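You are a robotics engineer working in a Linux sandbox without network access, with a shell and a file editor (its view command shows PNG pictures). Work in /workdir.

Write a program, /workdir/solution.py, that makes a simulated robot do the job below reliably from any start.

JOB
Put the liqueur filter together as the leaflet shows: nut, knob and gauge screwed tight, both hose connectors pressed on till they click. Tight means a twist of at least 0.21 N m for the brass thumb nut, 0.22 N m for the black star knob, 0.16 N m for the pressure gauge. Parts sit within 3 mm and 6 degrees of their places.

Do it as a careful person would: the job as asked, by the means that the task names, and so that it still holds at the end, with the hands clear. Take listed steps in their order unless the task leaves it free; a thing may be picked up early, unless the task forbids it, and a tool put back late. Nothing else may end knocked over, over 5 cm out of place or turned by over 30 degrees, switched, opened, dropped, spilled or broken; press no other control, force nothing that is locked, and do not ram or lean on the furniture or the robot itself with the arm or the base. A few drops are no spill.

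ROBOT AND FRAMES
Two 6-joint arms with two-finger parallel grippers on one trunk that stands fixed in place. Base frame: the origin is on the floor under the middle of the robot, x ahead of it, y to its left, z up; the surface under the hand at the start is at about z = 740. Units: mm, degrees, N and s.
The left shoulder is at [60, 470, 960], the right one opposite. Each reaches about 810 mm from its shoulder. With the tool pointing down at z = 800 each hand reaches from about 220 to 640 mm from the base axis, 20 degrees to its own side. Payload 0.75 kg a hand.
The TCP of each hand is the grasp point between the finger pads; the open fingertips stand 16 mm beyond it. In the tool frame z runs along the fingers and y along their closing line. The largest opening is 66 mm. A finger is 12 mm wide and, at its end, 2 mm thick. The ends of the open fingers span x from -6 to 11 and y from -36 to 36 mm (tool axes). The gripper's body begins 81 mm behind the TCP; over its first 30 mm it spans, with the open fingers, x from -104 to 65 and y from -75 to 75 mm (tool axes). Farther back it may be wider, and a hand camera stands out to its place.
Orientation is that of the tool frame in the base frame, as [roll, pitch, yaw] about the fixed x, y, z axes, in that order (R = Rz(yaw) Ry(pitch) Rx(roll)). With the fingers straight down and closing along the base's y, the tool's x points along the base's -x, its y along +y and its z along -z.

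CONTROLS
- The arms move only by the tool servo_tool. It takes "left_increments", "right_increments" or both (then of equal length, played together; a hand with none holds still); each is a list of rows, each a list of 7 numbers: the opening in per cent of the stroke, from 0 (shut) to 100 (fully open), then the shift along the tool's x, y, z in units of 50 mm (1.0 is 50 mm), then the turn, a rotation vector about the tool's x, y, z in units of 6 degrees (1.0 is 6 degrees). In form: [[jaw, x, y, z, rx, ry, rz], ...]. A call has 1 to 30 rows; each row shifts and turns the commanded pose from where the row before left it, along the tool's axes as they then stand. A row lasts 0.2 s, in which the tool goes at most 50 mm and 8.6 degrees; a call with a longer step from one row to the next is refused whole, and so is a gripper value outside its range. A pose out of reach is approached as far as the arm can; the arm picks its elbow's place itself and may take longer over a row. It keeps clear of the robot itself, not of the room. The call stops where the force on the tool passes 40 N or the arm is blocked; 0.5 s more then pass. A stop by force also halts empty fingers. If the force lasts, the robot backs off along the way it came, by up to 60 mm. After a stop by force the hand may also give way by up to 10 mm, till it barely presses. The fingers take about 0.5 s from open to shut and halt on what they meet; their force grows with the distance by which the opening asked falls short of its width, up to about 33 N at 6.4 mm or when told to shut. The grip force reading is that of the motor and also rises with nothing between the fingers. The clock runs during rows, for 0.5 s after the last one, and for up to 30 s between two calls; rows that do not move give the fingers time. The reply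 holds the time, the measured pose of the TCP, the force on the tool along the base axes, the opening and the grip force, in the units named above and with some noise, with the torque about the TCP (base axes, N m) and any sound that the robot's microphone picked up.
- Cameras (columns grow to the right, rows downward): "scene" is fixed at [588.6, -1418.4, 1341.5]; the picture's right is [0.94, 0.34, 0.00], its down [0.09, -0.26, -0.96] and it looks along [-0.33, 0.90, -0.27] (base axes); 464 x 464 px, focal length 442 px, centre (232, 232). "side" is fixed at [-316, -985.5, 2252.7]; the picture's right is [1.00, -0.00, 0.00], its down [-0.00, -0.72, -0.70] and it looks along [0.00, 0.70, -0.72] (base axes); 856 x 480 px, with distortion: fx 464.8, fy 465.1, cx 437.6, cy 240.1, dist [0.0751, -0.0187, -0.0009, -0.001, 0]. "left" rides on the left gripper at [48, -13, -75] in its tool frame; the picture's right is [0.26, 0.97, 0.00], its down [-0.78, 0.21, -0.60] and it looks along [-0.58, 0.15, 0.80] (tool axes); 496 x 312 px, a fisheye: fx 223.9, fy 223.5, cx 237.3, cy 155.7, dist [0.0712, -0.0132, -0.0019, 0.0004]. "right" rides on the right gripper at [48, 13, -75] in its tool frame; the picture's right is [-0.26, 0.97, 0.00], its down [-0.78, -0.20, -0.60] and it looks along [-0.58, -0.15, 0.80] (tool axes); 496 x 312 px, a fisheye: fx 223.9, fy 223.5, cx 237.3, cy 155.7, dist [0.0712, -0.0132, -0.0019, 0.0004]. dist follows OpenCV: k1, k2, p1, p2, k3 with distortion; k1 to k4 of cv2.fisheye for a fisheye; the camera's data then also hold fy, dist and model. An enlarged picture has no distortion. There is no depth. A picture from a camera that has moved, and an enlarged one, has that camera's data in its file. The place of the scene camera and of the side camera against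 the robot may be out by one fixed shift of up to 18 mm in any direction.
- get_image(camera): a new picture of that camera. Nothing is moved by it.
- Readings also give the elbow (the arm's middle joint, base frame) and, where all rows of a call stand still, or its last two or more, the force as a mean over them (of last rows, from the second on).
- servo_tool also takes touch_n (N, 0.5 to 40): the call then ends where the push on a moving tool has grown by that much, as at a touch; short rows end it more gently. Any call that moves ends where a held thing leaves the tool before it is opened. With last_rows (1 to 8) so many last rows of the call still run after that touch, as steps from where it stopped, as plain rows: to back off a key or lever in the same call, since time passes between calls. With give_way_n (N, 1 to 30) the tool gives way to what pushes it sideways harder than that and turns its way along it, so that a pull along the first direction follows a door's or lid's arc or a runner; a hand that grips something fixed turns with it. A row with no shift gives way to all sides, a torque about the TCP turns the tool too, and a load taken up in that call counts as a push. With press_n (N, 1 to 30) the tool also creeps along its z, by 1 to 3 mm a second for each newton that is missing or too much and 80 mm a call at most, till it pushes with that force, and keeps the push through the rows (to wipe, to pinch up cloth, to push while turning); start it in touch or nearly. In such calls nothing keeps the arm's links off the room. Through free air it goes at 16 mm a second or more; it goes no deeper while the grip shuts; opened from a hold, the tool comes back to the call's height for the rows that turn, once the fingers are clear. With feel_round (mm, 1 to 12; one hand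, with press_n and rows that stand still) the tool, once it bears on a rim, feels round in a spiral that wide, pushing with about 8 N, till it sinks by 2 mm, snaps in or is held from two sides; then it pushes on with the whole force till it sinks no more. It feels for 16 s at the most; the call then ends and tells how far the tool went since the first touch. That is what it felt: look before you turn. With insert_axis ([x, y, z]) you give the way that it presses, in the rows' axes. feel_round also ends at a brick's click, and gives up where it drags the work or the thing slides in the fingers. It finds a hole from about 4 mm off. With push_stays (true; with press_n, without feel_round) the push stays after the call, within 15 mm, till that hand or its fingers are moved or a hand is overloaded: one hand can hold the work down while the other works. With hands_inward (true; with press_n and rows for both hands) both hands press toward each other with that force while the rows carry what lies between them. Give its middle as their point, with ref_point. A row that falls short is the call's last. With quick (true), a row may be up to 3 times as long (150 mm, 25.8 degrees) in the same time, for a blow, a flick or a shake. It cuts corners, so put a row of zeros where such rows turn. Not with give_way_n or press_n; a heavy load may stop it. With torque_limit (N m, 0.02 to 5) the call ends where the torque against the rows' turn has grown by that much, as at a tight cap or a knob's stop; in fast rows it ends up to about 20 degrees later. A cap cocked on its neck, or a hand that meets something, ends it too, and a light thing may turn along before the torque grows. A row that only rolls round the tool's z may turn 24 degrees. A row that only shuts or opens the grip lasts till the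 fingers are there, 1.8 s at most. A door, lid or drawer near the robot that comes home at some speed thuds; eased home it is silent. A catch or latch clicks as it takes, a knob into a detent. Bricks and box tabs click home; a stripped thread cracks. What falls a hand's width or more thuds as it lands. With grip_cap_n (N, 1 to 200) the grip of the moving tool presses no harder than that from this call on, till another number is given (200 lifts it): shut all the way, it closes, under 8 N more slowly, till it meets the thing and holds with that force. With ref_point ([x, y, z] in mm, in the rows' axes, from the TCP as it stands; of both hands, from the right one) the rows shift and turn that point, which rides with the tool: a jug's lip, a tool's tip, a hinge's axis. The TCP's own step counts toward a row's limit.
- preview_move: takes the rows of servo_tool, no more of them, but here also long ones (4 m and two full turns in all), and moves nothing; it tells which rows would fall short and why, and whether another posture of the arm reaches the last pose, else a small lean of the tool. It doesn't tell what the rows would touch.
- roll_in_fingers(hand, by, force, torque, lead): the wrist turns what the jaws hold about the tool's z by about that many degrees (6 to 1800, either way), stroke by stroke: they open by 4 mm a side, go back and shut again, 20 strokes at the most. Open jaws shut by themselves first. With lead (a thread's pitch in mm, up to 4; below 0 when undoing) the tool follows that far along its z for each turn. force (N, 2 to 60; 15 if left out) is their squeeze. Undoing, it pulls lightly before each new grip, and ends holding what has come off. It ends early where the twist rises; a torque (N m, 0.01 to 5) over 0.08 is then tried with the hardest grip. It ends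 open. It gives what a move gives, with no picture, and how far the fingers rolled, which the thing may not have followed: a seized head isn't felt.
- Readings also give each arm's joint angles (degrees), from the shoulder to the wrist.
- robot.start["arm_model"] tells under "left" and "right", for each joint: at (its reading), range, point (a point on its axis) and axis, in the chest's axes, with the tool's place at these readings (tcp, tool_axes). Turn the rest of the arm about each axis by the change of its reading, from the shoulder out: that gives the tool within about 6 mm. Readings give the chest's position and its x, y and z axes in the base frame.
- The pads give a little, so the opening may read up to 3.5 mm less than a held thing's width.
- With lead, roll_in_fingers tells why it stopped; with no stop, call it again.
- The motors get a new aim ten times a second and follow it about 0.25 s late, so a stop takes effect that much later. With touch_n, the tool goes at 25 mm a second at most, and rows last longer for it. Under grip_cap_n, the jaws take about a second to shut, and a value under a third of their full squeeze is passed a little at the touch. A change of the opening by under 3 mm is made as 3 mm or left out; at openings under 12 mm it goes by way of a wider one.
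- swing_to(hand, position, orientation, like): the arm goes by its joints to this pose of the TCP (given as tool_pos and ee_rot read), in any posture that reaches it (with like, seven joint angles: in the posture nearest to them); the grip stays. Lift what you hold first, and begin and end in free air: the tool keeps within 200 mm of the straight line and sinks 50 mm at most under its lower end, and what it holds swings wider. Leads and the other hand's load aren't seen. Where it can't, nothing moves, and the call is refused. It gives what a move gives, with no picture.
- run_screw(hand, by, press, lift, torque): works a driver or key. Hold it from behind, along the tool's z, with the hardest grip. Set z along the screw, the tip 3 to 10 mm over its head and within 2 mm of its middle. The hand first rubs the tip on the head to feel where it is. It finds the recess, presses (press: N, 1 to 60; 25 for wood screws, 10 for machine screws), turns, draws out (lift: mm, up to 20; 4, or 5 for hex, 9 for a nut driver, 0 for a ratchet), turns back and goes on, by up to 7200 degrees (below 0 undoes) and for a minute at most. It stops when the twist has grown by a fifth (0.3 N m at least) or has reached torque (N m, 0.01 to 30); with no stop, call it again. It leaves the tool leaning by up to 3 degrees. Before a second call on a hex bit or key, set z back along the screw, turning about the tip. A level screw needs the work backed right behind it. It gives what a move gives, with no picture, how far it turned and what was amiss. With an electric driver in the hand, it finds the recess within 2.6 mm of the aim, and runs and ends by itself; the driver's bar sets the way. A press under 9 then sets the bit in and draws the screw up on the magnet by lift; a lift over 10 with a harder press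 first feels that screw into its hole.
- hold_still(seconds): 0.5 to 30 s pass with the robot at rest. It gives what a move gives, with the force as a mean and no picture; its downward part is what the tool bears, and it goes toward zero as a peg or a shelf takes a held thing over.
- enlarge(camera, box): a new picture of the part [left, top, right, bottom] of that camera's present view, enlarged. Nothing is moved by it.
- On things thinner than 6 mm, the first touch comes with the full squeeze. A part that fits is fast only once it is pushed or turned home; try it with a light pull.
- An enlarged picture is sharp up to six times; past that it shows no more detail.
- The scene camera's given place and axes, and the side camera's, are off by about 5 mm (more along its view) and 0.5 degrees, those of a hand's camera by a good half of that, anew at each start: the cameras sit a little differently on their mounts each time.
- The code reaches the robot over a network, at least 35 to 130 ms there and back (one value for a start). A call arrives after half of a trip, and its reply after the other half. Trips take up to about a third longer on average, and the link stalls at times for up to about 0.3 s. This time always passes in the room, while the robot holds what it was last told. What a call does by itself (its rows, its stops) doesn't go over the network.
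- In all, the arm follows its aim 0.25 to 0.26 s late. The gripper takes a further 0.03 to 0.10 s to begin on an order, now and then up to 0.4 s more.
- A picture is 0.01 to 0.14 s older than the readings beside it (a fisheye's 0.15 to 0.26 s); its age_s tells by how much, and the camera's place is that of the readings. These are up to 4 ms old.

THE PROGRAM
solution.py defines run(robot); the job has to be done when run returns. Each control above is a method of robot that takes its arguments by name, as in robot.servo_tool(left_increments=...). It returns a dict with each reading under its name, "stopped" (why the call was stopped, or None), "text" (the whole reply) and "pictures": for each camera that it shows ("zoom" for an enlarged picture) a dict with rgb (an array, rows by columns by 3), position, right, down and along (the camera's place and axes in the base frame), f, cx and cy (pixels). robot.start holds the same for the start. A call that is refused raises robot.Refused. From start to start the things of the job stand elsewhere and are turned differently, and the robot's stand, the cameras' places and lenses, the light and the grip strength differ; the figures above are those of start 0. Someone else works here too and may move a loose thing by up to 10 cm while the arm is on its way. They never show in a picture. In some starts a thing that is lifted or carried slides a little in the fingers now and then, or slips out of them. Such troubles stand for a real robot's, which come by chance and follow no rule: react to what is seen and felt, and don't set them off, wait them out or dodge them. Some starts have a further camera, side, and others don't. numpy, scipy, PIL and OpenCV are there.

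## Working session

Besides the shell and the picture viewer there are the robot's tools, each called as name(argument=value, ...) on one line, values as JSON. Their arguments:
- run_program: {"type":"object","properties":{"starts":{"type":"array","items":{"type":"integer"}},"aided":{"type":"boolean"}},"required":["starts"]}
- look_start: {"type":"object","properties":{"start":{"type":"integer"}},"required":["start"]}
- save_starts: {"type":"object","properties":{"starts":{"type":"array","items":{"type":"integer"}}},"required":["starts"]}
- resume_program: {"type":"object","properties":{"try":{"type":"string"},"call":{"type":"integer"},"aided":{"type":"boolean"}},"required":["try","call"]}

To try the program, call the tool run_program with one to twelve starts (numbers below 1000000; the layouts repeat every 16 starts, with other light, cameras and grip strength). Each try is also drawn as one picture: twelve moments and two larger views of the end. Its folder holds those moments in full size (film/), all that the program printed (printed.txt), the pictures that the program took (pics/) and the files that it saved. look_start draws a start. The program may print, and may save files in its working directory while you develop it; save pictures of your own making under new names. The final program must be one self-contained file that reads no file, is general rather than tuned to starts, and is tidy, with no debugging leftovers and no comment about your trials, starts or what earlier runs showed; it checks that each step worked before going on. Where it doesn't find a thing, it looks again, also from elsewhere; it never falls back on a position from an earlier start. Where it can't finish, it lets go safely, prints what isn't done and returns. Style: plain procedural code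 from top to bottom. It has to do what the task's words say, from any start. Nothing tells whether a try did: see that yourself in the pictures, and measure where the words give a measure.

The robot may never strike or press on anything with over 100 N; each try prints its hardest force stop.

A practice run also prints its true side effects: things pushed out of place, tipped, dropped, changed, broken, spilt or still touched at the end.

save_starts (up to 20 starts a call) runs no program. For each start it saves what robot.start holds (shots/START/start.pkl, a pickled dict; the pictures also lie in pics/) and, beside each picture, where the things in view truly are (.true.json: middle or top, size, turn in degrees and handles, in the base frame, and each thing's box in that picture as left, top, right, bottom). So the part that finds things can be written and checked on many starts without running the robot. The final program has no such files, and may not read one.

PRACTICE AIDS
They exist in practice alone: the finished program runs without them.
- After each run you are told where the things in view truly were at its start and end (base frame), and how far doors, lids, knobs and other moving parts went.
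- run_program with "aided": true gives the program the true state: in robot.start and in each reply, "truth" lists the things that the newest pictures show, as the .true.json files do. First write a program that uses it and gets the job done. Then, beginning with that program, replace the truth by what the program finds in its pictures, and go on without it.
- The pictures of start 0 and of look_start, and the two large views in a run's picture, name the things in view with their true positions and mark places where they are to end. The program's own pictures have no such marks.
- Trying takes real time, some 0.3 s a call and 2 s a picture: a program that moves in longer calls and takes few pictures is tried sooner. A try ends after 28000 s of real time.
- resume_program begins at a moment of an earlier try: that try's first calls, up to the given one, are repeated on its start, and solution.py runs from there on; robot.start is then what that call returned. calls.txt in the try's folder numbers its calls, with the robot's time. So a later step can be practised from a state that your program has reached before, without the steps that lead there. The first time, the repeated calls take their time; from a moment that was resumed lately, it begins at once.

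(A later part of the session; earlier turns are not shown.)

View /workdir/dev/v.png

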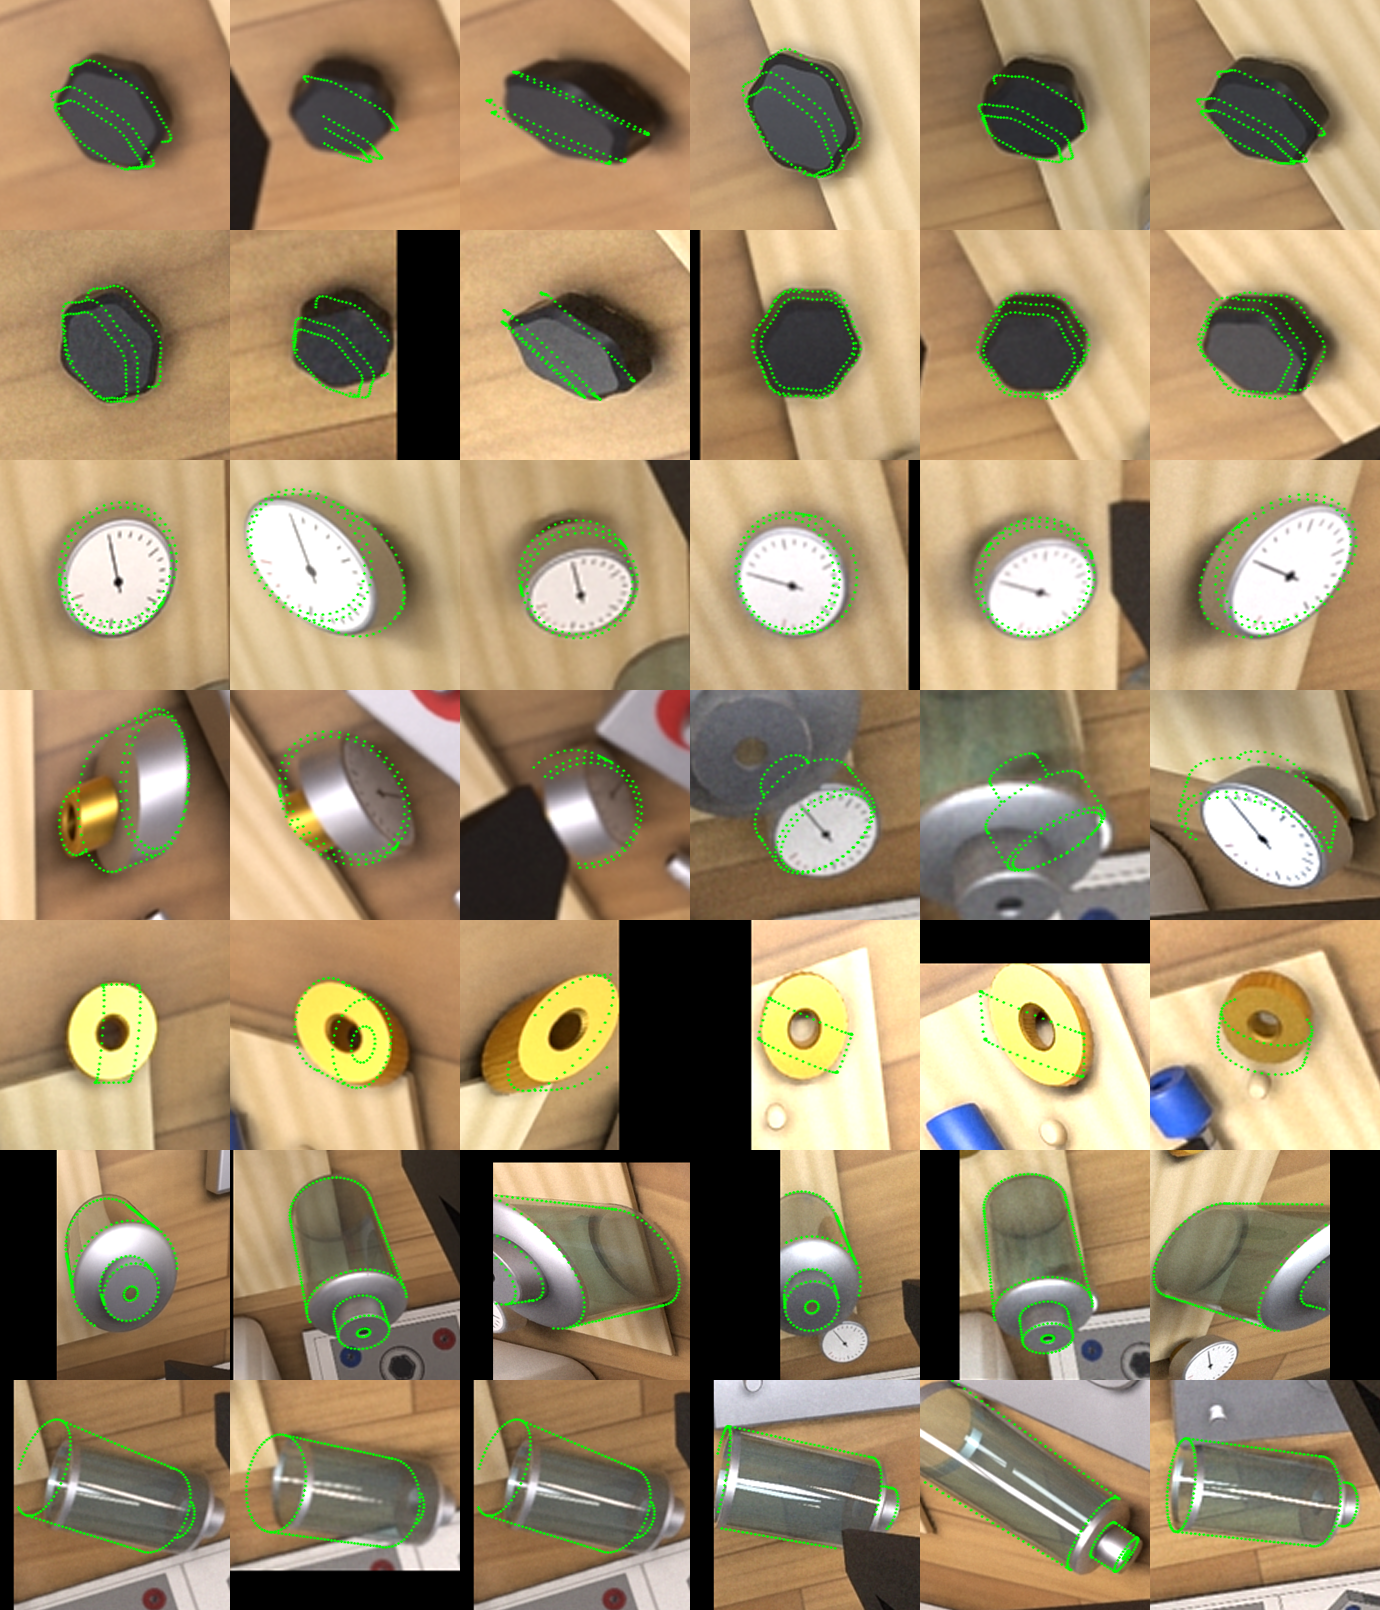

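```bash
cd /workdir; wc -l dev/src/*; cat dev/src/s1_core.py dev/src/s2_motion.py
```

```text
  223 dev/src/s1_core.py
   84 dev/src/s2_motion.py
  223 dev/src/s3_vision.py
  200 dev/src/s4_base.py
   72 dev/src/s5_parts.py
  280 dev/src/s6_plan.py
  203 dev/src/s7_find.py
 1285 total
"""Puts the liqueur filter together: ring, discs and pads, nut, bell, knob, gauge, hose connectors."""
from types import SimpleNamespace as Bag

import cv2
import numpy as np
from scipy.spatial.transform import Rotation

HANDS = ("left", "right")
UP = np.array([0.0, 0.0, 1.0])
STROKE = 66.0
UPPER_ARM, ELBOW_BEND, FOREARM, HAND_LENGTH = 305.94, 11.31, 300.0, 199.8
JOINT_LOW = np.array([-170.0, -100.0, 23.0, -135.0, 14.0, -170.0])
JOINT_HIGH = np.array([170.0, 67.0, 170.0, 135.0, 122.0, 170.0])
FRICTION = np.array([0.27, 0.65, 0.38, 0.12, 0.1, 0.3])

# Sections (x from, x to, y from, y to, z) through a finger, y counted outward from its pad.
FINGER = [[(-3.5, 7.5, 0, 2, 16), (-27, 30, 0, 20, -47)], [(-27, 30, 0, 20, -47), (-20, 22, 0, 22, -81)]]

TABLE = 740.0
PLATE, BOSS, SHOULDER, ROD_TOP = 24.0, 31.7, 117.0, 158.0
NIPPLE = {"red": (-67.0, -28.4), "blue": (67.0, -28.4)}
STUD = (66.6, 32.2)
STEEL = np.array([0.99, 0.99, 1.02])

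S = Bag()


class Trouble(Exception):
    """A step did not work."""


# ---------------------------------------------------------------- geometry

def length(v):
    return np.linalg.norm(v, axis=-1)


def unit(v):
    v = np.asarray(v, float)
    return v / (length(v)[..., None] + 1e-12)


def from_rotvec(degrees):
    return cv2.Rodrigues(np.radians(np.asarray(degrees, float)))[0]


def to_rotvec(R):
    return Rotation.from_matrix(R).as_rotvec(degrees=True)


def plane_turn(degrees, i, j):
    c, s = np.cos(np.radians(degrees)), np.sin(np.radians(degrees))
    R = np.zeros(np.shape(c) + (3, 3))
    R[..., i, i], R[..., j, j], R[..., i, j], R[..., j, i], R[..., 3 - i - j, 3 - i - j] = c, c, -s, s, 1
    return R


def about_y(degrees):
    return plane_turn(degrees, 2, 0)


def about_z(degrees):
    return plane_turn(degrees, 0, 1)


def angle(a, b):
    return np.degrees(np.arctan2(length(np.cross(a, b)), np.dot(a, b)))


def bearing(v):
    return np.degrees(np.arctan2(v[..., 1], v[..., 0]))


def wrap(degrees):
    return (degrees + 180.0) % 360.0 - 180.0


def swing(a, b):
    """The shortest rotation that takes direction a to direction b."""
    axis = np.cross(a, b)
    if length(axis) < 1e-9:
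        axis = np.cross(a, [0.3, 0.5, 0.8])
    return from_rotvec(unit(axis) * angle(a, b))


def pose(R, p):
    T = np.zeros(np.broadcast_shapes(np.shape(R)[:-2], np.shape(p)[:-1]) + (4, 4))
    T[..., :3, :3], T[..., :3, 3], T[..., 3, 3] = R, p, 1
    return T


def upright(p):
    return pose(np.eye(3), p)


def inverse(T):
    R = T[..., :3, :3].swapaxes(-1, -2)
    return pose(R, -(R @ T[..., :3, 3:])[..., 0])


def carry(T, points):
    points = np.asarray(points, float)
    return points @ T[..., :3, :3].swapaxes(-1, -2) + (T[..., None, :3, 3] if T.ndim > 2 and points.ndim > 1 else T[..., :3, 3])


def shifted(T, by):
    return pose(T[..., :3, :3], T[..., :3, 3] + by)


def backed(T, by):
    """A tool pose drawn back along the fingers."""
    return shifted(T, -by * T[..., :3, 2])


def turned(T, R, centre):
    return pose(R @ T[:3, :3], centre + R @ (T[:3, 3] - centre))


def between(A, B, share):
    R = A[:3, :3] @ from_rotvec(share * to_rotvec(A[:3, :3].T @ B[:3, :3]))
    return pose(R, A[:3, 3] + share * (B[:3, 3] - A[:3, 3]))


def gap(A, B):
    """Distance and angle between two poses."""
    return length(A[:3, 3] - B[:3, 3]), np.degrees(np.arccos(np.clip(((A[:3, :3] * B[:3, :3]).sum() - 1) / 2, -1, 1)))


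def pointing(heading, lean):
    """Tool axes with the camera behind the fingers, which lean towards the heading."""
    return about_z(heading) @ about_y(180.0 - lean)


def circle(radius, z, count):
    a = np.linspace(0, 2 * np.pi, int(count), endpoint=False)
    return np.c_[radius * np.cos(a), radius * np.sin(a), 0 * a + z]


# ---------------------------------------------------------------- the arms

def forward(arm, q):
    R = about_z(-arm.side * q[..., 0]) @ about_y(q[..., 1])
    p = arm.shoulder + R @ [60.0, 0.0, 300.0]
    R = R @ about_y(q[..., 2])
    p = p + FOREARM * R[..., 2]
    R = R @ about_z(-arm.side * q[..., 3]) @ about_y(q[..., 4]) @ about_z(-arm.side * q[..., 5])
    return pose(R, p + HAND_LENGTH * R[..., 2])


def backward(arm, T):
    """Joint angles for a tool pose; a wrist out of reach gives an elbow angle below its limit."""
    d = T[..., :3, 3] - HAND_LENGTH * T[..., :3, 2] - arm.shoulder
    far = length(d)
    slope = np.degrees(np.arctan2(length(d[..., :2]), d[..., 2]))
    upper, fore = (np.degrees(np.arccos(np.clip((a * a + far * far - b * b) / (2 * a * far), -1, 1)))
                   for a, b in ((UPPER_ARM, FOREARM), (FOREARM, UPPER_ARM)))
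    q2 = slope - upper - ELBOW_BEND
    q3 = slope + fore - q2 - np.maximum(0.0, far - UPPER_ARM - FOREARM)
    M = (about_z(bearing(d)) @ about_y(slope + fore)).swapaxes(-1, -2) @ T[..., :3, :3]
    return np.stack([-arm.side * bearing(d), q2, q3, -arm.side * bearing(M[..., 2]),
                     np.degrees(np.arccos(np.clip(M[..., 2, 2], -1, 1))), -arm.side * bearing(M[..., 2, :] * [-1, 1, 0])], -1)


def joints_for(arm, T):
    """What the joints read when the tool truly is at T."""
    q = backward(arm, T) - arm.fix[:6]
    q[..., 5] = wrap(q[..., 5])
    return q


def slack(q):
    """Degrees left to the nearest joint limit."""
    return np.minimum(q - JOINT_LOW, JOINT_HIGH - q).min(-1)


def strain(q):
    """How awkward a posture is: without end beyond the joints' limits."""
    near = np.stack([(42 - q[..., 2]) / 12, (30 - q[..., 4]) / 10, (q[..., 4] - 108) / 10, (abs(q[..., 3]) - 30) / 70,
                     (abs(q[..., 5]) - 60) / 150, (abs(q[..., 5]) - 155) / 10], -1)
    return np.where(slack(q) > 0, (np.maximum(near, 0) ** 2).sum(-1), np.inf)


def read_pose(reply, name):
    return pose(Rotation.from_euler("xyz", reply[name + "_ee_rot"], degrees=True).as_matrix(), reply[name + "_tool_pos"])


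def take_readings(reply):
    S.reply = reply
    for arm in S.arms:
        arm.read = read_pose(reply, arm.name)
        arm.q = backward(arm, arm.read)
        arm.width = reply[arm.name + "_width"]
        arm.squeeze = reply[arm.name + "_gripper_force"]
        arm.force = np.array(reply.get(arm.name + "_mean force") or reply[arm.name + "_force"])
        arm.torque = np.array(reply[arm.name + "_wrist_torque"])


def other(arm):
    return S.arms[arm is S.arms[0]]


def tool(arm):
    return forward(arm, arm.q + arm.fix[:6])


def camera_pose(picture):
    u, _, vt = np.linalg.svd(np.array([picture["right"], picture["down"], picture["along"]]).T)
    return pose(u @ vt, picture["position"])


def begin(robot):
    S.robot, S.arms, S.stack, S.bell_on, S.base, S.boards, S.parts = robot, [], 0.0, False, None, [], list_parts()
    S.back = np.full(GRID.shape[1], 610.0)
    for name, side in zip(HANDS, (1, -1)):
        shoulder = np.add(robot.start["chest position"], robot.start["arm_model"][name]["point"][1])
        S.arms.append(Bag(name=name, side=side, shoulder=shoulder, fix=np.zeros(12), seat=np.zeros(3), seat_doubt=3.0,
                          jaw=STROKE, held=None, bias=np.zeros(6), drag=np.zeros(6), tint=np.ones(3, np.float32)))
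    take_readings(robot.start)
    for arm in S.arms:
        arm.aim = arm.read.copy()
        arm.mount = inverse(arm.read) @ camera_pose(robot.start["pictures"][arm.name])
        arm.lens = lens_of(robot.start["pictures"][arm.name])
        arm.open_view = develop(arm, robot.start["pictures"][arm.name])
# ---------------------------------------------------------------- moving

def send(arm, aims, **options):
    """Plays aims (poses as the motors read them), one to a row. Tells why it stopped early, if it did."""
    for first in range(0, len(aims), 30):
        rows = []
        for T in aims[first:first + 30]:
            step = inverse(arm.aim) @ T
            rows.append([float(v) for v in (100 * arm.jaw / STROKE, *(step[:3, 3] / 50), *(to_rotvec(step[:3, :3]) / 6))])
            arm.aim = T
        take_readings(S.robot.servo_tool(**{arm.name + "_increments": rows}, **options))
        if S.reply["stopped"]:
            arm.aim = arm.read.copy()
            return S.reply["stopped"]
    return None


def in_rows(start, aims, pace):
    """Cuts a chain of aims into rows of at most pace millimetres, and a turn to match."""
    rows = []
    for T in aims:
        far, wide = gap(start, T)
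        count = int(max(far / pace, wide / min(8.0, 1.5 + pace / 3))) + 1
        rows += [between(start, T, (k + 1) / count) for k in range(count)]
        start = T
    return rows


def follow(arm, joints, pace=40.0, rest=2, free=True, **options):
    """Goes through a chain of joint readings. Each joint is led by as much as its friction holds it back."""
    start = last = arm.q
    aims, run = [], np.zeros(6)
    for q in joints:
        run = np.where((q - last) * run < 0, 0, run) + q - last
        arm.drag = np.clip(arm.drag + (q - last) / 0.06, -1, 1)
        aims.append(forward(arm, q + arm.bias + FRICTION * arm.drag))
        last = q
    stopped = send(arm, in_rows(arm.aim, aims, pace) + aims[-1:] * rest, **options)
    if free and not stopped:
        lead = backward(arm, arm.aim) - arm.q
        slid = (abs(run) > 0.3) & ((abs(arm.q - start) > 0.15) | (abs(run) > 3))
        arm.drag = np.where(slid, np.sign(run), np.clip((lead - arm.bias) / FRICTION, -1, 1))
        arm.bias = np.clip(lead - FRICTION * arm.drag, -4, 4)
    return stopped


def straight(arm, start, goal, pace):
    return [joints_for(arm, T) for T in in_rows(start, [goal], 0.9 * pace)]


def glide(arm, goal, pace=25.0, **options):
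    """A straight move of the tool to a true pose."""
    joints = straight(arm, tool(arm), goal, pace)
    if min(min((q - JOINT_LOW).min(), (JOINT_HIGH - q).min()) for q in joints[len(joints) // 2:]) < -3:
        raise Trouble("a pose is out of reach")
    return follow(arm, joints, pace, **options)


def wrist_step(arm, point, miss):
    """Turns of the two easy-going wrist joints that shift a point of the hand by about miss."""
    q = arm.q + arm.fix[:6]
    here = carry(forward(arm, q), point)
    J = np.array([carry(forward(arm, q + 0.1 * np.eye(6)[j]), point) - here for j in (3, 4)]).T / 0.1
    return np.linalg.solve(J.T @ J + 0.2 * np.eye(2), J.T @ miss)


def settle(arm, goal, within=0.6, point=(0, 0, 10), high=1.5):
    """Brings a point of the hand to its goal: by the whole arm while far off, then by the wrist alone."""
    for _ in range(6):
        miss = carry(goal, point) - carry(tool(arm), point)
        along = abs(miss @ goal[:3, 2])
        if along > high or np.linalg.norm(miss) > 3.0 or gap(goal, tool(arm))[1] > 1.3:
            follow(arm, [joints_for(arm, goal)], rest=2)
        elif np.sqrt(max(miss @ miss - along ** 2, 0)) > within:
            q = backward(arm, arm.aim)
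            q[3:5] += wrist_step(arm, point, miss)
            send(arm, [forward(arm, q)] * 2)
        else:
            return


def set_jaw(arm, width, rows=3, **options):
    arm.jaw = float(np.clip(width, 0.0, STROKE))
    return send(arm, [arm.aim] * rows, **options)
```

```bash
cd /workdir; cat dev/src/s3_vision.py dev/src/s4_base.py
```

```text
# ---------------------------------------------------------------- pictures

def project(pic, points):
    """Pixels of points given in the camera's frame."""
    x, y, z = points[..., 0], points[..., 1], points[..., 2]
    if pic.dist is None:
        scale = 1 / np.maximum(z, 1e-3)
    else:
        r = np.hypot(x, y) + 1e-9
        t = np.arctan2(r, z)
        scale = t * np.polyval([*pic.dist[::-1], 1], t * t) / r
    return np.stack([pic.cx + pic.f * x * scale, pic.cy + pic.fy * y * scale], -1)


def pixels(pic, points):
    return project(pic, carry(inverse(pic.T), points))


def rays(pic, uv):
    """Directions, in the base frame, in which pixels look."""
    a = (np.asarray(uv, float) - [pic.cx, pic.cy]) / [pic.f, pic.fy]
    r = np.linalg.norm(a, axis=-1, keepdims=True) + 1e-9
    if pic.dist is None:
        t = np.arctan(r)
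    else:
        t = r.copy()
        for _ in range(6):
            t = r / np.polyval([*pic.dist[::-1], 1], t * t)
    return np.concatenate([a / r * np.sin(t), np.cos(t)], -1) @ pic.T[:3, :3].T


def on_level(pic, uv, z):
    d = rays(pic, uv)
    return pic.T[:3, 3] + d * (z - pic.T[2, 3]) / np.minimum(d[..., 2:], -1e-3)


def lens_of(data):
    return Bag(f=data["f"], fy=data.get("fy", data["f"]), cx=data["cx"], cy=data["cy"], size=np.array(data["rgb"].shape[1::-1]),
               dist=np.array(data["dist"]) if data.get("model") == "fisheye" else None)


def eye(arm, fix=None):
    """The hand camera's pose in the tool's frame."""
    fix = arm.fix if fix is None else fix
    return shifted(arm.mount, fix[6:9]) @ pose(from_rotvec(fix[9:]), 0)


def aimed_lens(arm, T):
    """The hand camera as it would be with the tool at T."""
    return Bag(**vars(arm.lens), T=T @ eye(arm))


def develop(arm, data):
    pic = lens_of(data)
    pic.arm, pic.rgb, pic.width, pic.tone = arm, data["rgb"], arm.width, None
    pic.q = backward(arm, camera_pose(data) @ inverse(arm.mount))
    pic.tool = forward(arm, pic.q + arm.fix[:6])
    pic.T = pic.tool @ eye(arm)
    pic.soft = 16 * np.sqrt(cv2.GaussianBlur(pic.rgb.astype(np.float32), (0, 0), 0.8) + 6)
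    pic.covered = finger_mask(pic)
    return pic


def photo(arm):
    return develop(arm, S.robot.get_image(camera=arm.name)["pictures"][arm.name])


def closeup(arm, points, margin=6):
    """An enlarged picture that takes in the given points."""
    uv = pixels(aimed_lens(arm, tool(arm)), points)
    size = arm.lens.size
    low, high = np.clip(uv.min(0) - margin, 0, size), np.clip(uv.max(0) + margin, 0, size)
    half = np.clip((high - low).max() / 2, 40, 130)
    middle = np.clip((low + high) / 2, half, size - half)
    box = [int(v) for v in (*(middle - half), *(middle + half))]
    return develop(arm, S.robot.enlarge(camera=arm.name, box=box)["pictures"]["zoom"])


def finger_hulls(width):
    """Corner points of the convex pieces of both fingers, in the tool's frame."""
    return [[[x, side * (width / 2 + y), z] for x0, x1, y0, y1, z in piece for x in (x0, x1) for y in (y0, y1)]
            for side in (1, -1) for piece in FINGER]


def finger_mask(pic):
    mask = np.zeros(pic.rgb.shape[:2], np.uint8)
    share = np.linspace(0, 1, 9)[:, None, None, None]
    for hull in np.array(finger_hulls(pic.width)):
        points = carry(inverse(eye(pic.arm)), (hull[:, None] * share + hull[None] * (1 - share)).reshape(-1, 3))
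        uv = np.clip(project(pic, points[points[:, 2] > 8]), -3000, 3000)
        cv2.fillConvexPoly(mask, cv2.convexHull(uv.astype(np.int32)), 1)
    reach = int(pic.f * 0.035)
    dark = cv2.GaussianBlur(pic.rgb.max(2), (0, 0), 1.0) < 70
    mask = (cv2.dilate(mask, np.ones((2 * reach + 1,) * 2, np.uint8)) & dark) | cv2.erode(mask, np.ones((reach,) * 2, np.uint8))
    if pic.dist is not None:
        v, u = np.indices(mask.shape)
        mask |= np.hypot(u - pic.cx, v - pic.cy) > 250
    return cv2.dilate(mask, np.ones((7, 7), np.uint8)) > 0


def in_sight(pic, uv):
    ok = (uv > 3).all(-1) & (uv < pic.size - 3).all(-1)
    at = np.where(ok[..., None], uv, 0).astype(int)
    return ok & ~pic.covered[at[..., 1], at[..., 0]]


def look_up(image, uv):
    uv = (uv - 0.5).astype(np.float32)
    return cv2.remap(image, uv[..., 0], uv[..., 1], cv2.INTER_LINEAR, borderMode=cv2.BORDER_REPLICATE)


# ---------------------------------------------------------------- fitting shapes to edges

def shape_of(rims=(), walls=(), lines=(), solids=(), block=None):
    """Rims (x, y, z, radius), round walls (x, y, z0, z1, r0, r1) and lines give edges; solids and a block hide them."""
    points, tangents = [np.zeros((0, 3))], [np.zeros((0, 3))]
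    for x, y, z, r in rims:
        a = np.linspace(0, 2 * np.pi, int(10 + 2 * r), endpoint=False)
        points.append(np.c_[x + r * np.cos(a), y + r * np.sin(a), 0 * a + z])
        tangents.append(np.c_[-np.sin(a), np.cos(a), 0 * a])
    for a, b in np.array(lines, float).reshape(-1, 2, 3):
        count = int(3 + np.linalg.norm(b - a) / 7)
        points.append(a + (np.arange(count)[:, None] + 0.5) / count * (b - a))
        tangents.append(np.tile(unit(b - a), (count, 1)))
    strips = [(x, y, z0 + t * (z1 - z0), r0 + t * (r1 - r0), (r1 - r0) / (z1 - z0), side)
              for x, y, z0, z1, r0, r1 in walls for count in [int(3 + (z1 - z0) / 3)]
              for t in (np.arange(count) + 0.5) / count for side in (1, -1)]
    return Bag(points=np.vstack(points), tangents=np.vstack(tangents), strips=np.array(strips).reshape(-1, 6),
               solids=list(solids), block=block)


def hidden(shape, points, viewpoint):
    d = viewpoint - points
    d[abs(d) < 1e-6] = 1e-6
    out = np.zeros(len(points), bool)
    flat = d[:, 0] ** 2 + d[:, 1] ** 2
    for x, y, z0, z1, r in shape.solids:
        px, py = points[:, 0] - x, points[:, 1] - y
        b = px * d[:, 0] + py * d[:, 1]
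        square = b * b - flat * (px * px + py * py - (r - 0.25) ** 2)
        root = np.sqrt(np.maximum(square, 0))
        t0, t1 = (z0 + 0.25 - points[:, 2]) / d[:, 2], (z1 - 0.25 - points[:, 2]) / d[:, 2]
        enter = np.maximum(np.maximum((-b - root) / flat, np.minimum(t0, t1)), 0)
        out |= (square > 0) & (np.minimum(np.minimum((root - b) / flat, np.maximum(t0, t1)), 1) > enter)
    if shape.block is not None:
        t0, t1 = (np.add(shape.block[0], 0.3) - points) / d, (np.subtract(shape.block[1], 0.3) - points) / d
        out |= np.minimum(np.maximum(t0, t1).min(1), 1) > np.maximum(np.minimum(t0, t1).max(1), 0)
    return out


def outline(pic, shape, T, screens=()):
    """The edge points of a shape at T that the picture can show, their pixels and the edges' normals."""
    viewpoint = carry(inverse(T), pic.T[:3, 3])
    x, y, z, r, slope, side = shape.strips.T
    cosine = (r + slope * (viewpoint[2] - z)) / (np.hypot(viewpoint[0] - x, viewpoint[1] - y) + 1e-6)
    a = np.arctan2(viewpoint[1] - y, viewpoint[0] - x) + side * np.arccos(np.clip(cosine, -1, 1))
    seen = abs(cosine) < 0.97
    points = np.vstack([shape.points, np.c_[x + r * np.cos(a), y + r * np.sin(a), z][seen]])
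    tangents = np.vstack([shape.tangents, np.c_[slope * np.cos(a), slope * np.sin(a), 0 * a + 1][seen]])
    keep = ~hidden(shape, points, viewpoint)
    points, tangents = carry(T, points[keep]), tangents[keep] @ T[:3, :3].T
    uv = pixels(pic, points)
    keep = in_sight(pic, uv)
    for other, place in screens:
        keep &= ~hidden(other, carry(inverse(place), points), carry(inverse(place), pic.T[:3, 3]))
    along = pixels(pic, points[keep] + 0.1 * tangents[keep]) - uv[keep]
    return points[keep], uv[keep], along[:, ::-1] * [1, -1] / (np.linalg.norm(along, axis=1, keepdims=True) + 1e-9)


def nearest_edges(pic, uv, normals, span):
    """How far along each normal the best edge lies, and how much it can be trusted."""
    s = np.arange(-span - 1, span + 1.01, 0.5)
    line = uv[:, None] + s[:, None] * normals[:, None]
    across = 1.3 * (normals[:, ::-1] * [1, -1])[:, None]
    profile = (look_up(pic.soft, line - across) + look_up(pic.soft, line) + look_up(pic.soft, line + across)) / 3
    slope = np.linalg.norm(profile[:, 2:] - profile[:, :-2], axis=2)
    inner, s = slope[:, 1:-1], s[2:-2]
    merit = ((inner >= slope[:, :-2]) & (inner > slope[:, 2:])) * np.minimum(inner, 22) * np.exp(-(s / span) ** 2)
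    k, best = np.arange(len(uv)), merit.argmax(1)
    before, peak, after = slope[k, best], slope[k, best + 1], slope[k, best + 2]
    offset = s[best] + 0.25 * (before - after) / np.minimum(before - 2 * peak + after, -1e-6)
    return offset, (merit.max(1) > 0) * np.clip((peak - 2.0) / 6, 0, 1)


def twist_between(A, B):
    """Turn (degrees, about A's origin) and shift that take pose A to pose B."""
    return np.r_[to_rotvec(B[:3, :3] @ A[:3, :3].T), B[:3, 3] - A[:3, 3]]


def fit(pics, shape, T, spans, doubt, screens=(), anchor=None):
    """Pulls a shape onto the edges of pictures, searching spans millimetres wide.

    doubt says by how much (degrees about, millimetres along the base axes) it may leave the anchor pose."""
    anchor = T if anchor is None else anchor
    prior = np.diag(1 / np.array(doubt, float) ** 2)
    result = Bag(T=T, score=0.0, count=0, info=0 * prior)
    for span in spans:
        found = []
        for pic in pics:
            points, uv, normals = outline(pic, shape, T, screens)
            if len(points) > 5:
                reach = float(np.clip(span * pic.f / np.linalg.norm(T[:3, 3] - pic.T[:3, 3]), 2.0, 30.0))
                offset, trust = nearest_edges(pic, uv, normals, reach)
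                found.append((pic, carry(inverse(T), points), uv + offset[:, None] * normals, normals, trust, reach))
        if not found:
            return result
        for _ in range(2):
            info, pull, good = 0 * prior, np.zeros(6), []
            for pic, local, edge, normals, trust, reach in found:
                points = carry(T, local)
                uv = pixels(pic, points + 0.05 * np.eye(4, 3)[:, None])
                miss = ((edge - uv[3]) * normals).sum(1)
                G = ((uv[:3] - uv[3]) * normals).sum(2).T / 0.05
                J = np.c_[np.radians(np.cross(points - T[:3, 3], G)), G]
                soft = max(0.25 * reach, 0.6)
                weight = trust / (1 + (miss / soft) ** 2) / (2.5 * soft) ** 2
                info, pull = info + J.T @ (J * weight[:, None]), pull + J.T @ (weight * miss)
                good.append(trust * np.exp(-(miss / (1.5 * soft)) ** 2))
            step = np.linalg.solve(info + prior, pull + prior @ twist_between(T, anchor))
            T = pose(from_rotvec(step[:3]) @ T[:3, :3], T[:3, 3] + step[3:])
        good = np.concatenate(good)
        result = Bag(T=T, score=float(good.mean()), count=len(good), info=info)
    return result
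# ---------------------------------------------------------------- the base, and calibration on it

def base_shape(with_rod, stack=0.0, bell=False):
    """The base's edges; a stack of discs that high, or the bell, hides its middle."""
    corners = [(-89.6, -57.1), (89.6, -57.1), (89.6, 57.1), (-89.6, 57.1)]
    pins = [(*NIPPLE["red"], 5.5), (*NIPPLE["blue"], 4.05), (*STUD, 4.6)]
    rims = [(*NIPPLE["red"], PLATE + 0.3, 15.0), (*NIPPLE["blue"], PLATE + 0.3, 15.0)]
    rims += [(x, y, PLATE + 11.7, r - 0.4) for x, y, r in pins]
    walls = [(x, y, PLATE + 2, PLATE + 11, r, r) for x, y, r in pins]
    solids = [(x, y, PLATE, PLATE + 12, r) for x, y, r in pins] + [(0, 0, PLATE, SHOULDER, 5), (0, 0, PLATE, ROD_TOP, 3)]
    if stack:
        solids += [(0, 0, PLATE, BOSS + stack, 23.5), (0, 0, PLATE, PLATE + 9, 31.5)]
    else:
        rims.append((0, 0, BOSS - 1.3, 21.8))
    if bell:
        solids += [(0, 0, PLATE, 130, 31), (0, 0, PLATE, 168, 21)]
    elif with_rod:
        rims += [(0, 0, ROD_TOP - 0.8, 2.6), (0, 0, SHOULDER - 0.3, 4.6)]
        walls += [(0, 0, BOSS + 3, SHOULDER - 2, 4.8, 4.8), (0, 0, SHOULDER + 3, ROD_TOP - 2, 2.75, 2.75)]
    lines = [((*corners[k - 1], PLATE - 0.4), (*corners[k], PLATE - 0.4)) for k in range(4)]
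    return shape_of(rims, walls, lines, solids, ((-89.6, -57.1, 0), (89.6, 57.1, PLATE - 0.4)))


def base_pose(x, y, yaw):
    return pose(about_z(yaw), [x, y, TABLE])


def blobs(mask, least):
    count, labels, stats, middles = cv2.connectedComponentsWithStats(mask.astype(np.uint8))
    return [(middles[k] + 0.5, stats[k, 4], labels == k) for k in range(1, count) if stats[k, 4] >= least]


def spot_base(pic):
    """Finds the base by its red and blue patch."""
    r, g, b = np.log(cv2.GaussianBlur(pic.rgb.astype(np.float32), (0, 0), 1.0) / pic.arm.tint + 4).transpose(2, 0, 1)
    spots = []
    for mask in ((r - g > 0.3 + 1.2 * np.maximum(g - b, 0)) & (r > 4), (b - g > 0.3) & (b - r > 0.5) & (b > 4)):
        mask = cv2.morphologyEx((mask & ~pic.covered).astype(np.uint8), cv2.MORPH_CLOSE, np.ones((5, 5), np.uint8))
        spots.append([on_level(pic, middle, TABLE + PLATE) for middle, _, _ in blobs(mask, 20)])
    best, shape = None, base_shape(False, S.stack, S.bell_on)
    for red in spots[0]:
        for blue in spots[1]:
            if 115 < np.linalg.norm(blue - red) < 155:
                R = about_z(bearing(blue - red))
                T = pose(R, (red + blue) / 2 - R @ [0, NIPPLE["red"][1], PLATE])
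                uv = pixels(pic, carry(T, [[x, y, PLATE] for x in (-60, -42, 42) for y in (0, 20, 40)]))
                colours = look_up(pic.rgb, uv[None])[0] / pic.arm.tint + 4
                if np.median(colours.max(1) / colours.min(1)) < 1.3:
                    seen = fit([pic], shape, T, (9, 7, 5, 3, 2, 1), (4, 4, 6, 15, 15, 15))
                    if seen.score > 0.5 and seen.count > 90 and (best is None or seen.score > best.score):
                        best, best.grey = seen, colours
    return best


def renew(pic):
    pic.tool = forward(pic.arm, pic.q + pic.arm.fix[:6])
    pic.T = pic.tool @ eye(pic.arm)


def sighting(pic, seen):
    """Keeps a fitted base as the camera saw it, with weights that allow for play in the arm."""
    R = np.kron(np.eye(2), pic.T[:3, :3])
    spread = R.T @ np.linalg.inv(seen.info + 1e-4 * np.eye(6)) @ R + np.diag([0.15] * 3 + [0.5] * 3) ** 2
    return Bag(pic=pic, T=inverse(pic.T) @ seen.T, weights=np.linalg.cholesky(np.linalg.inv(spread)).T)


def solve_calibration(sightings):
    """The joint offsets, camera mounts, base pose and scale of distances that explain all sightings best."""
    usual = np.r_[np.zeros(6), S.arms[0].seat, np.zeros(9), S.arms[1].seat, np.zeros(7)]
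    doubt = np.array([v for arm in S.arms for v in [1.5, 1.0, 1.5, 3.0, 2.5, 3.0] + [arm.seat_doubt] * 3 + [0.3] * 3] + [1e4] * 3 + [1.0])
    x = np.r_[S.arms[0].fix, S.arms[1].fix, S.base[:2, 3], bearing(S.base[:, 0]), 0]

    def misfit(view, x):
        fix = x[:12] if view.pic.arm is S.arms[0] else x[12:24]
        camera = forward(view.pic.arm, view.pic.q + fix[:6]) @ eye(view.pic.arm, fix)
        return view.weights @ twist_between(shifted(view.T, view.T[:3, 3] * x[27] / 100), inverse(camera) @ base_pose(*x[24:27]))

    for _ in range(5):
        info, pull = np.diag(1 / doubt ** 2), (usual - x) / doubt ** 2
        for view in sightings:
            miss, J = misfit(view, x), np.zeros((6, 28))
            for k in [*(range(12) if view.pic.arm is S.arms[0] else range(12, 24)), 24, 25, 26, 27]:
                J[:, k] = (misfit(view, x + 0.01 * np.eye(28)[k]) - miss) / 0.01
            weight = 1 / (1 + miss @ miss / 25)
            info, pull = info + weight * J.T @ J, pull - weight * J.T @ miss
        x = x + np.linalg.solve(info, pull)
    S.arms[0].fix, S.arms[1].fix, S.base = x[:12], x[12:24], base_pose(*x[24:27])
    for view in sightings:
        view.miss = length(misfit(view, x))
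        renew(view.pic)


def clear_view(arm, poses, points):
    """The share of the points that the hand camera would see past its open fingers."""
    return in_sight(arm.open_view, project(arm.lens, carry(inverse(poses @ eye(arm)), points))).mean(-1)


def viewpoints(arm, marks, far, share=1.0):
    """Reachable poses in free air, about that far from the marks, from which the hand camera sees them."""
    middle, draw, count = marks.mean(0), np.random.default_rng(0).uniform, 6000
    R = pointing(bearing(middle - arm.shoulder) + draw(-70, 70, count), draw(-12, 45, count)) @ about_z(draw(-130, 130, count))
    poses = pose(R, middle - (R @ draw([[-0.35], [-0.15], [0.7]], [[0.15], [0.15], [1.3]], (count, 3, 1)))[..., 0] * far)
    joints = joints_for(arm, poses)
    poses = poses[(slack(joints) > 8) & (abs(joints[:, 3]) < 70) & (clear_view(arm, poses, marks) >= share)][:400]
    return poses[clearance(arm, surroundings(), poses, STROKE, STROKE) > 28] if len(poses) else poses


def look_down_on(marks, far, arms, shun=()):
    """Brings one of the hand cameras steeply over the marks, well away from the shunned points of view."""
    best = None
    for arm in arms:
        poses = viewpoints(arm, marks, far)
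        if len(poses):
            cameras, joints = (poses @ eye(arm))[:, :3, 3], joints_for(arm, poses)
            cost = 12 * (1 - unit(cameras - marks.mean(0))[:, 2]) + strain(joints) + abs(joints - arm.q).max(1) / 120
            for point in shun:
                cost += 5 * np.maximum(0, 1 - length(cameras - point) / (0.7 * far))
            if best is None or cost.min() < best[0]:
                best = cost.min(), arm, poses[cost.argmin()]
    if best is None:
        return None
    take_turn(best[1])
    travel(best[1], best[2])
    return best[1]


def find_base(around_here):
    """Looks for the base at one place after another."""
    for x, y in around_here:
        marks = np.array([[x + dx, y + dy, TABLE + PLATE] for dx in (-105, 0, 105) for dy in (-105, 0, 105)])
        for arm in sorted(S.arms, key=lambda arm: -y * arm.side):
            seen = look_down_on(marks, 270, [arm]) and spot_base(photo(arm))
            if seen:
                S.base = base_pose(*seen.T[:2, 3], bearing(seen.T[:, 0]))
                return
    raise Trouble("the base was not found")


def calibration_views(arm, count):
    """Widely differing poses from which the hand camera sees the whole base."""
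    marks = carry(S.base, [[x, y, PLATE] for x in (-85, 0, 85) for y in (-52, -28, 52)] + [[0, 0, ROD_TOP]])
    poses = viewpoints(arm, marks, 185, 0.85)
    poses = poses[clear_view(arm, poses, marks[1::6]) == 1] if len(poses) else poses
    if len(poses) < count:
        raise Trouble("the base can't be seen from within reach")
    joints = joints_for(arm, poses) * [1.5, 1, 0.7, 1, 1, 0.4]
    chosen = [int(np.argmin(length(joints - joints.mean(0))))]
    while len(chosen) < count:
        chosen.append(int(length(joints[:, None] - joints[chosen]).min(1).argmax()))
    return [poses[k] for k in sorted(chosen, key=lambda k: joints[k, 5])]


def seat_camera(arm, pics):
    """Finds how the camera sits on the hand from the outline of the open fingertips."""
    lines = [((x0, side * y0, 16), (x1, side * y1, z1)) for side in (1, -1)
             for x0, y0, x1, y1, z1 in ((-1.6, 33, 8.0, 33, 16), (-1.6, 33, -4.3, 33, 2), (8.0, 35.7, 10.9, 41.6, 2))]
    for pic in pics:
        pic.T, pic.covered = arm.mount, np.zeros_like(pic.covered)
        pic.soft = np.repeat(2 * np.clip(cv2.GaussianBlur(pic.rgb.max(2).astype(np.float32), (0, 0), 0.8), 45, 125)[..., None], 3, 2)
    fits = [fit(pics, shape_of(lines=lines), upright([x, y, 0]), (5, 4, 3, 2, 1.5, 1, 0.7), (0.01, 0.01, 0.01, 6, 6, 6), anchor=np.eye(4))
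            for x in (-5, 0, 5) for y in (-3, 3)]
    best = max(fits, key=lambda seen: seen.score)
    if best.score > 0.5:
        arm.seat, arm.seat_doubt = -best.T[:3, 3], 0.5


def calibrate():
    """Learns where the hands and their cameras truly are by looking at the base from many sides."""
    sightings, greys = [], []
    for arm in S.arms:
        take_turn(arm)
        tips = []
        for k, T in enumerate(calibration_views(arm, 8)):
            travel(arm, T, rest=3)
            seen = spot_base(photo(arm))
            if k % 3 == 0:
                tips.append(closeup(arm, carry(tool(arm), [[2, y, z] for y in (-44, 44) for z in (0, 16)])))
            if seen is None:
                continue
            greys += [(arm, colour) for colour in seen.grey if 60 < colour.max() < 235]
            close = closeup(arm, carry(seen.T, [[x, y, PLATE] for x in (-90, 90) for y in (-58, 58)] + [[0, 0, ROD_TOP]]))
            seen = fit([close], base_shape(False), seen.T, (3, 2, 1, 1), (3, 3, 3, 8, 8, 8))
            if seen.score > 0.4:
                sightings.append(sighting(close, seen))
        if sum(view.pic.arm is arm for view in sightings) < 4:
            raise Trouble("the base could not be seen well enough")
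        seat_camera(arm, tips)
        grey = np.median([colour / colour.mean() for who, colour in greys if who is arm] + [np.ones(3)], axis=0)
        arm.tint = (grey / STEEL).astype(np.float32)
    for spans in ((3, 2, 1.5, 1), (1.5, 1, 0.7)):
        solve_calibration(sightings)
        sightings = [sighting(view.pic, fit([view.pic], base_shape(True), S.base, spans, (0.7, 0.7, 0.7, 3, 3, 3)))
                     for view in sightings]
    solve_calibration(sightings)
    return sightings


def lookouts(arm):
    """Poses from which a hand camera overlooks its half of the table."""
    return [pose(pointing(0, 6), [x, y * arm.side, 975]) for x, y in ((300, 120), (470, 130), (390, 250), (475, 370), (300, 370))]
```

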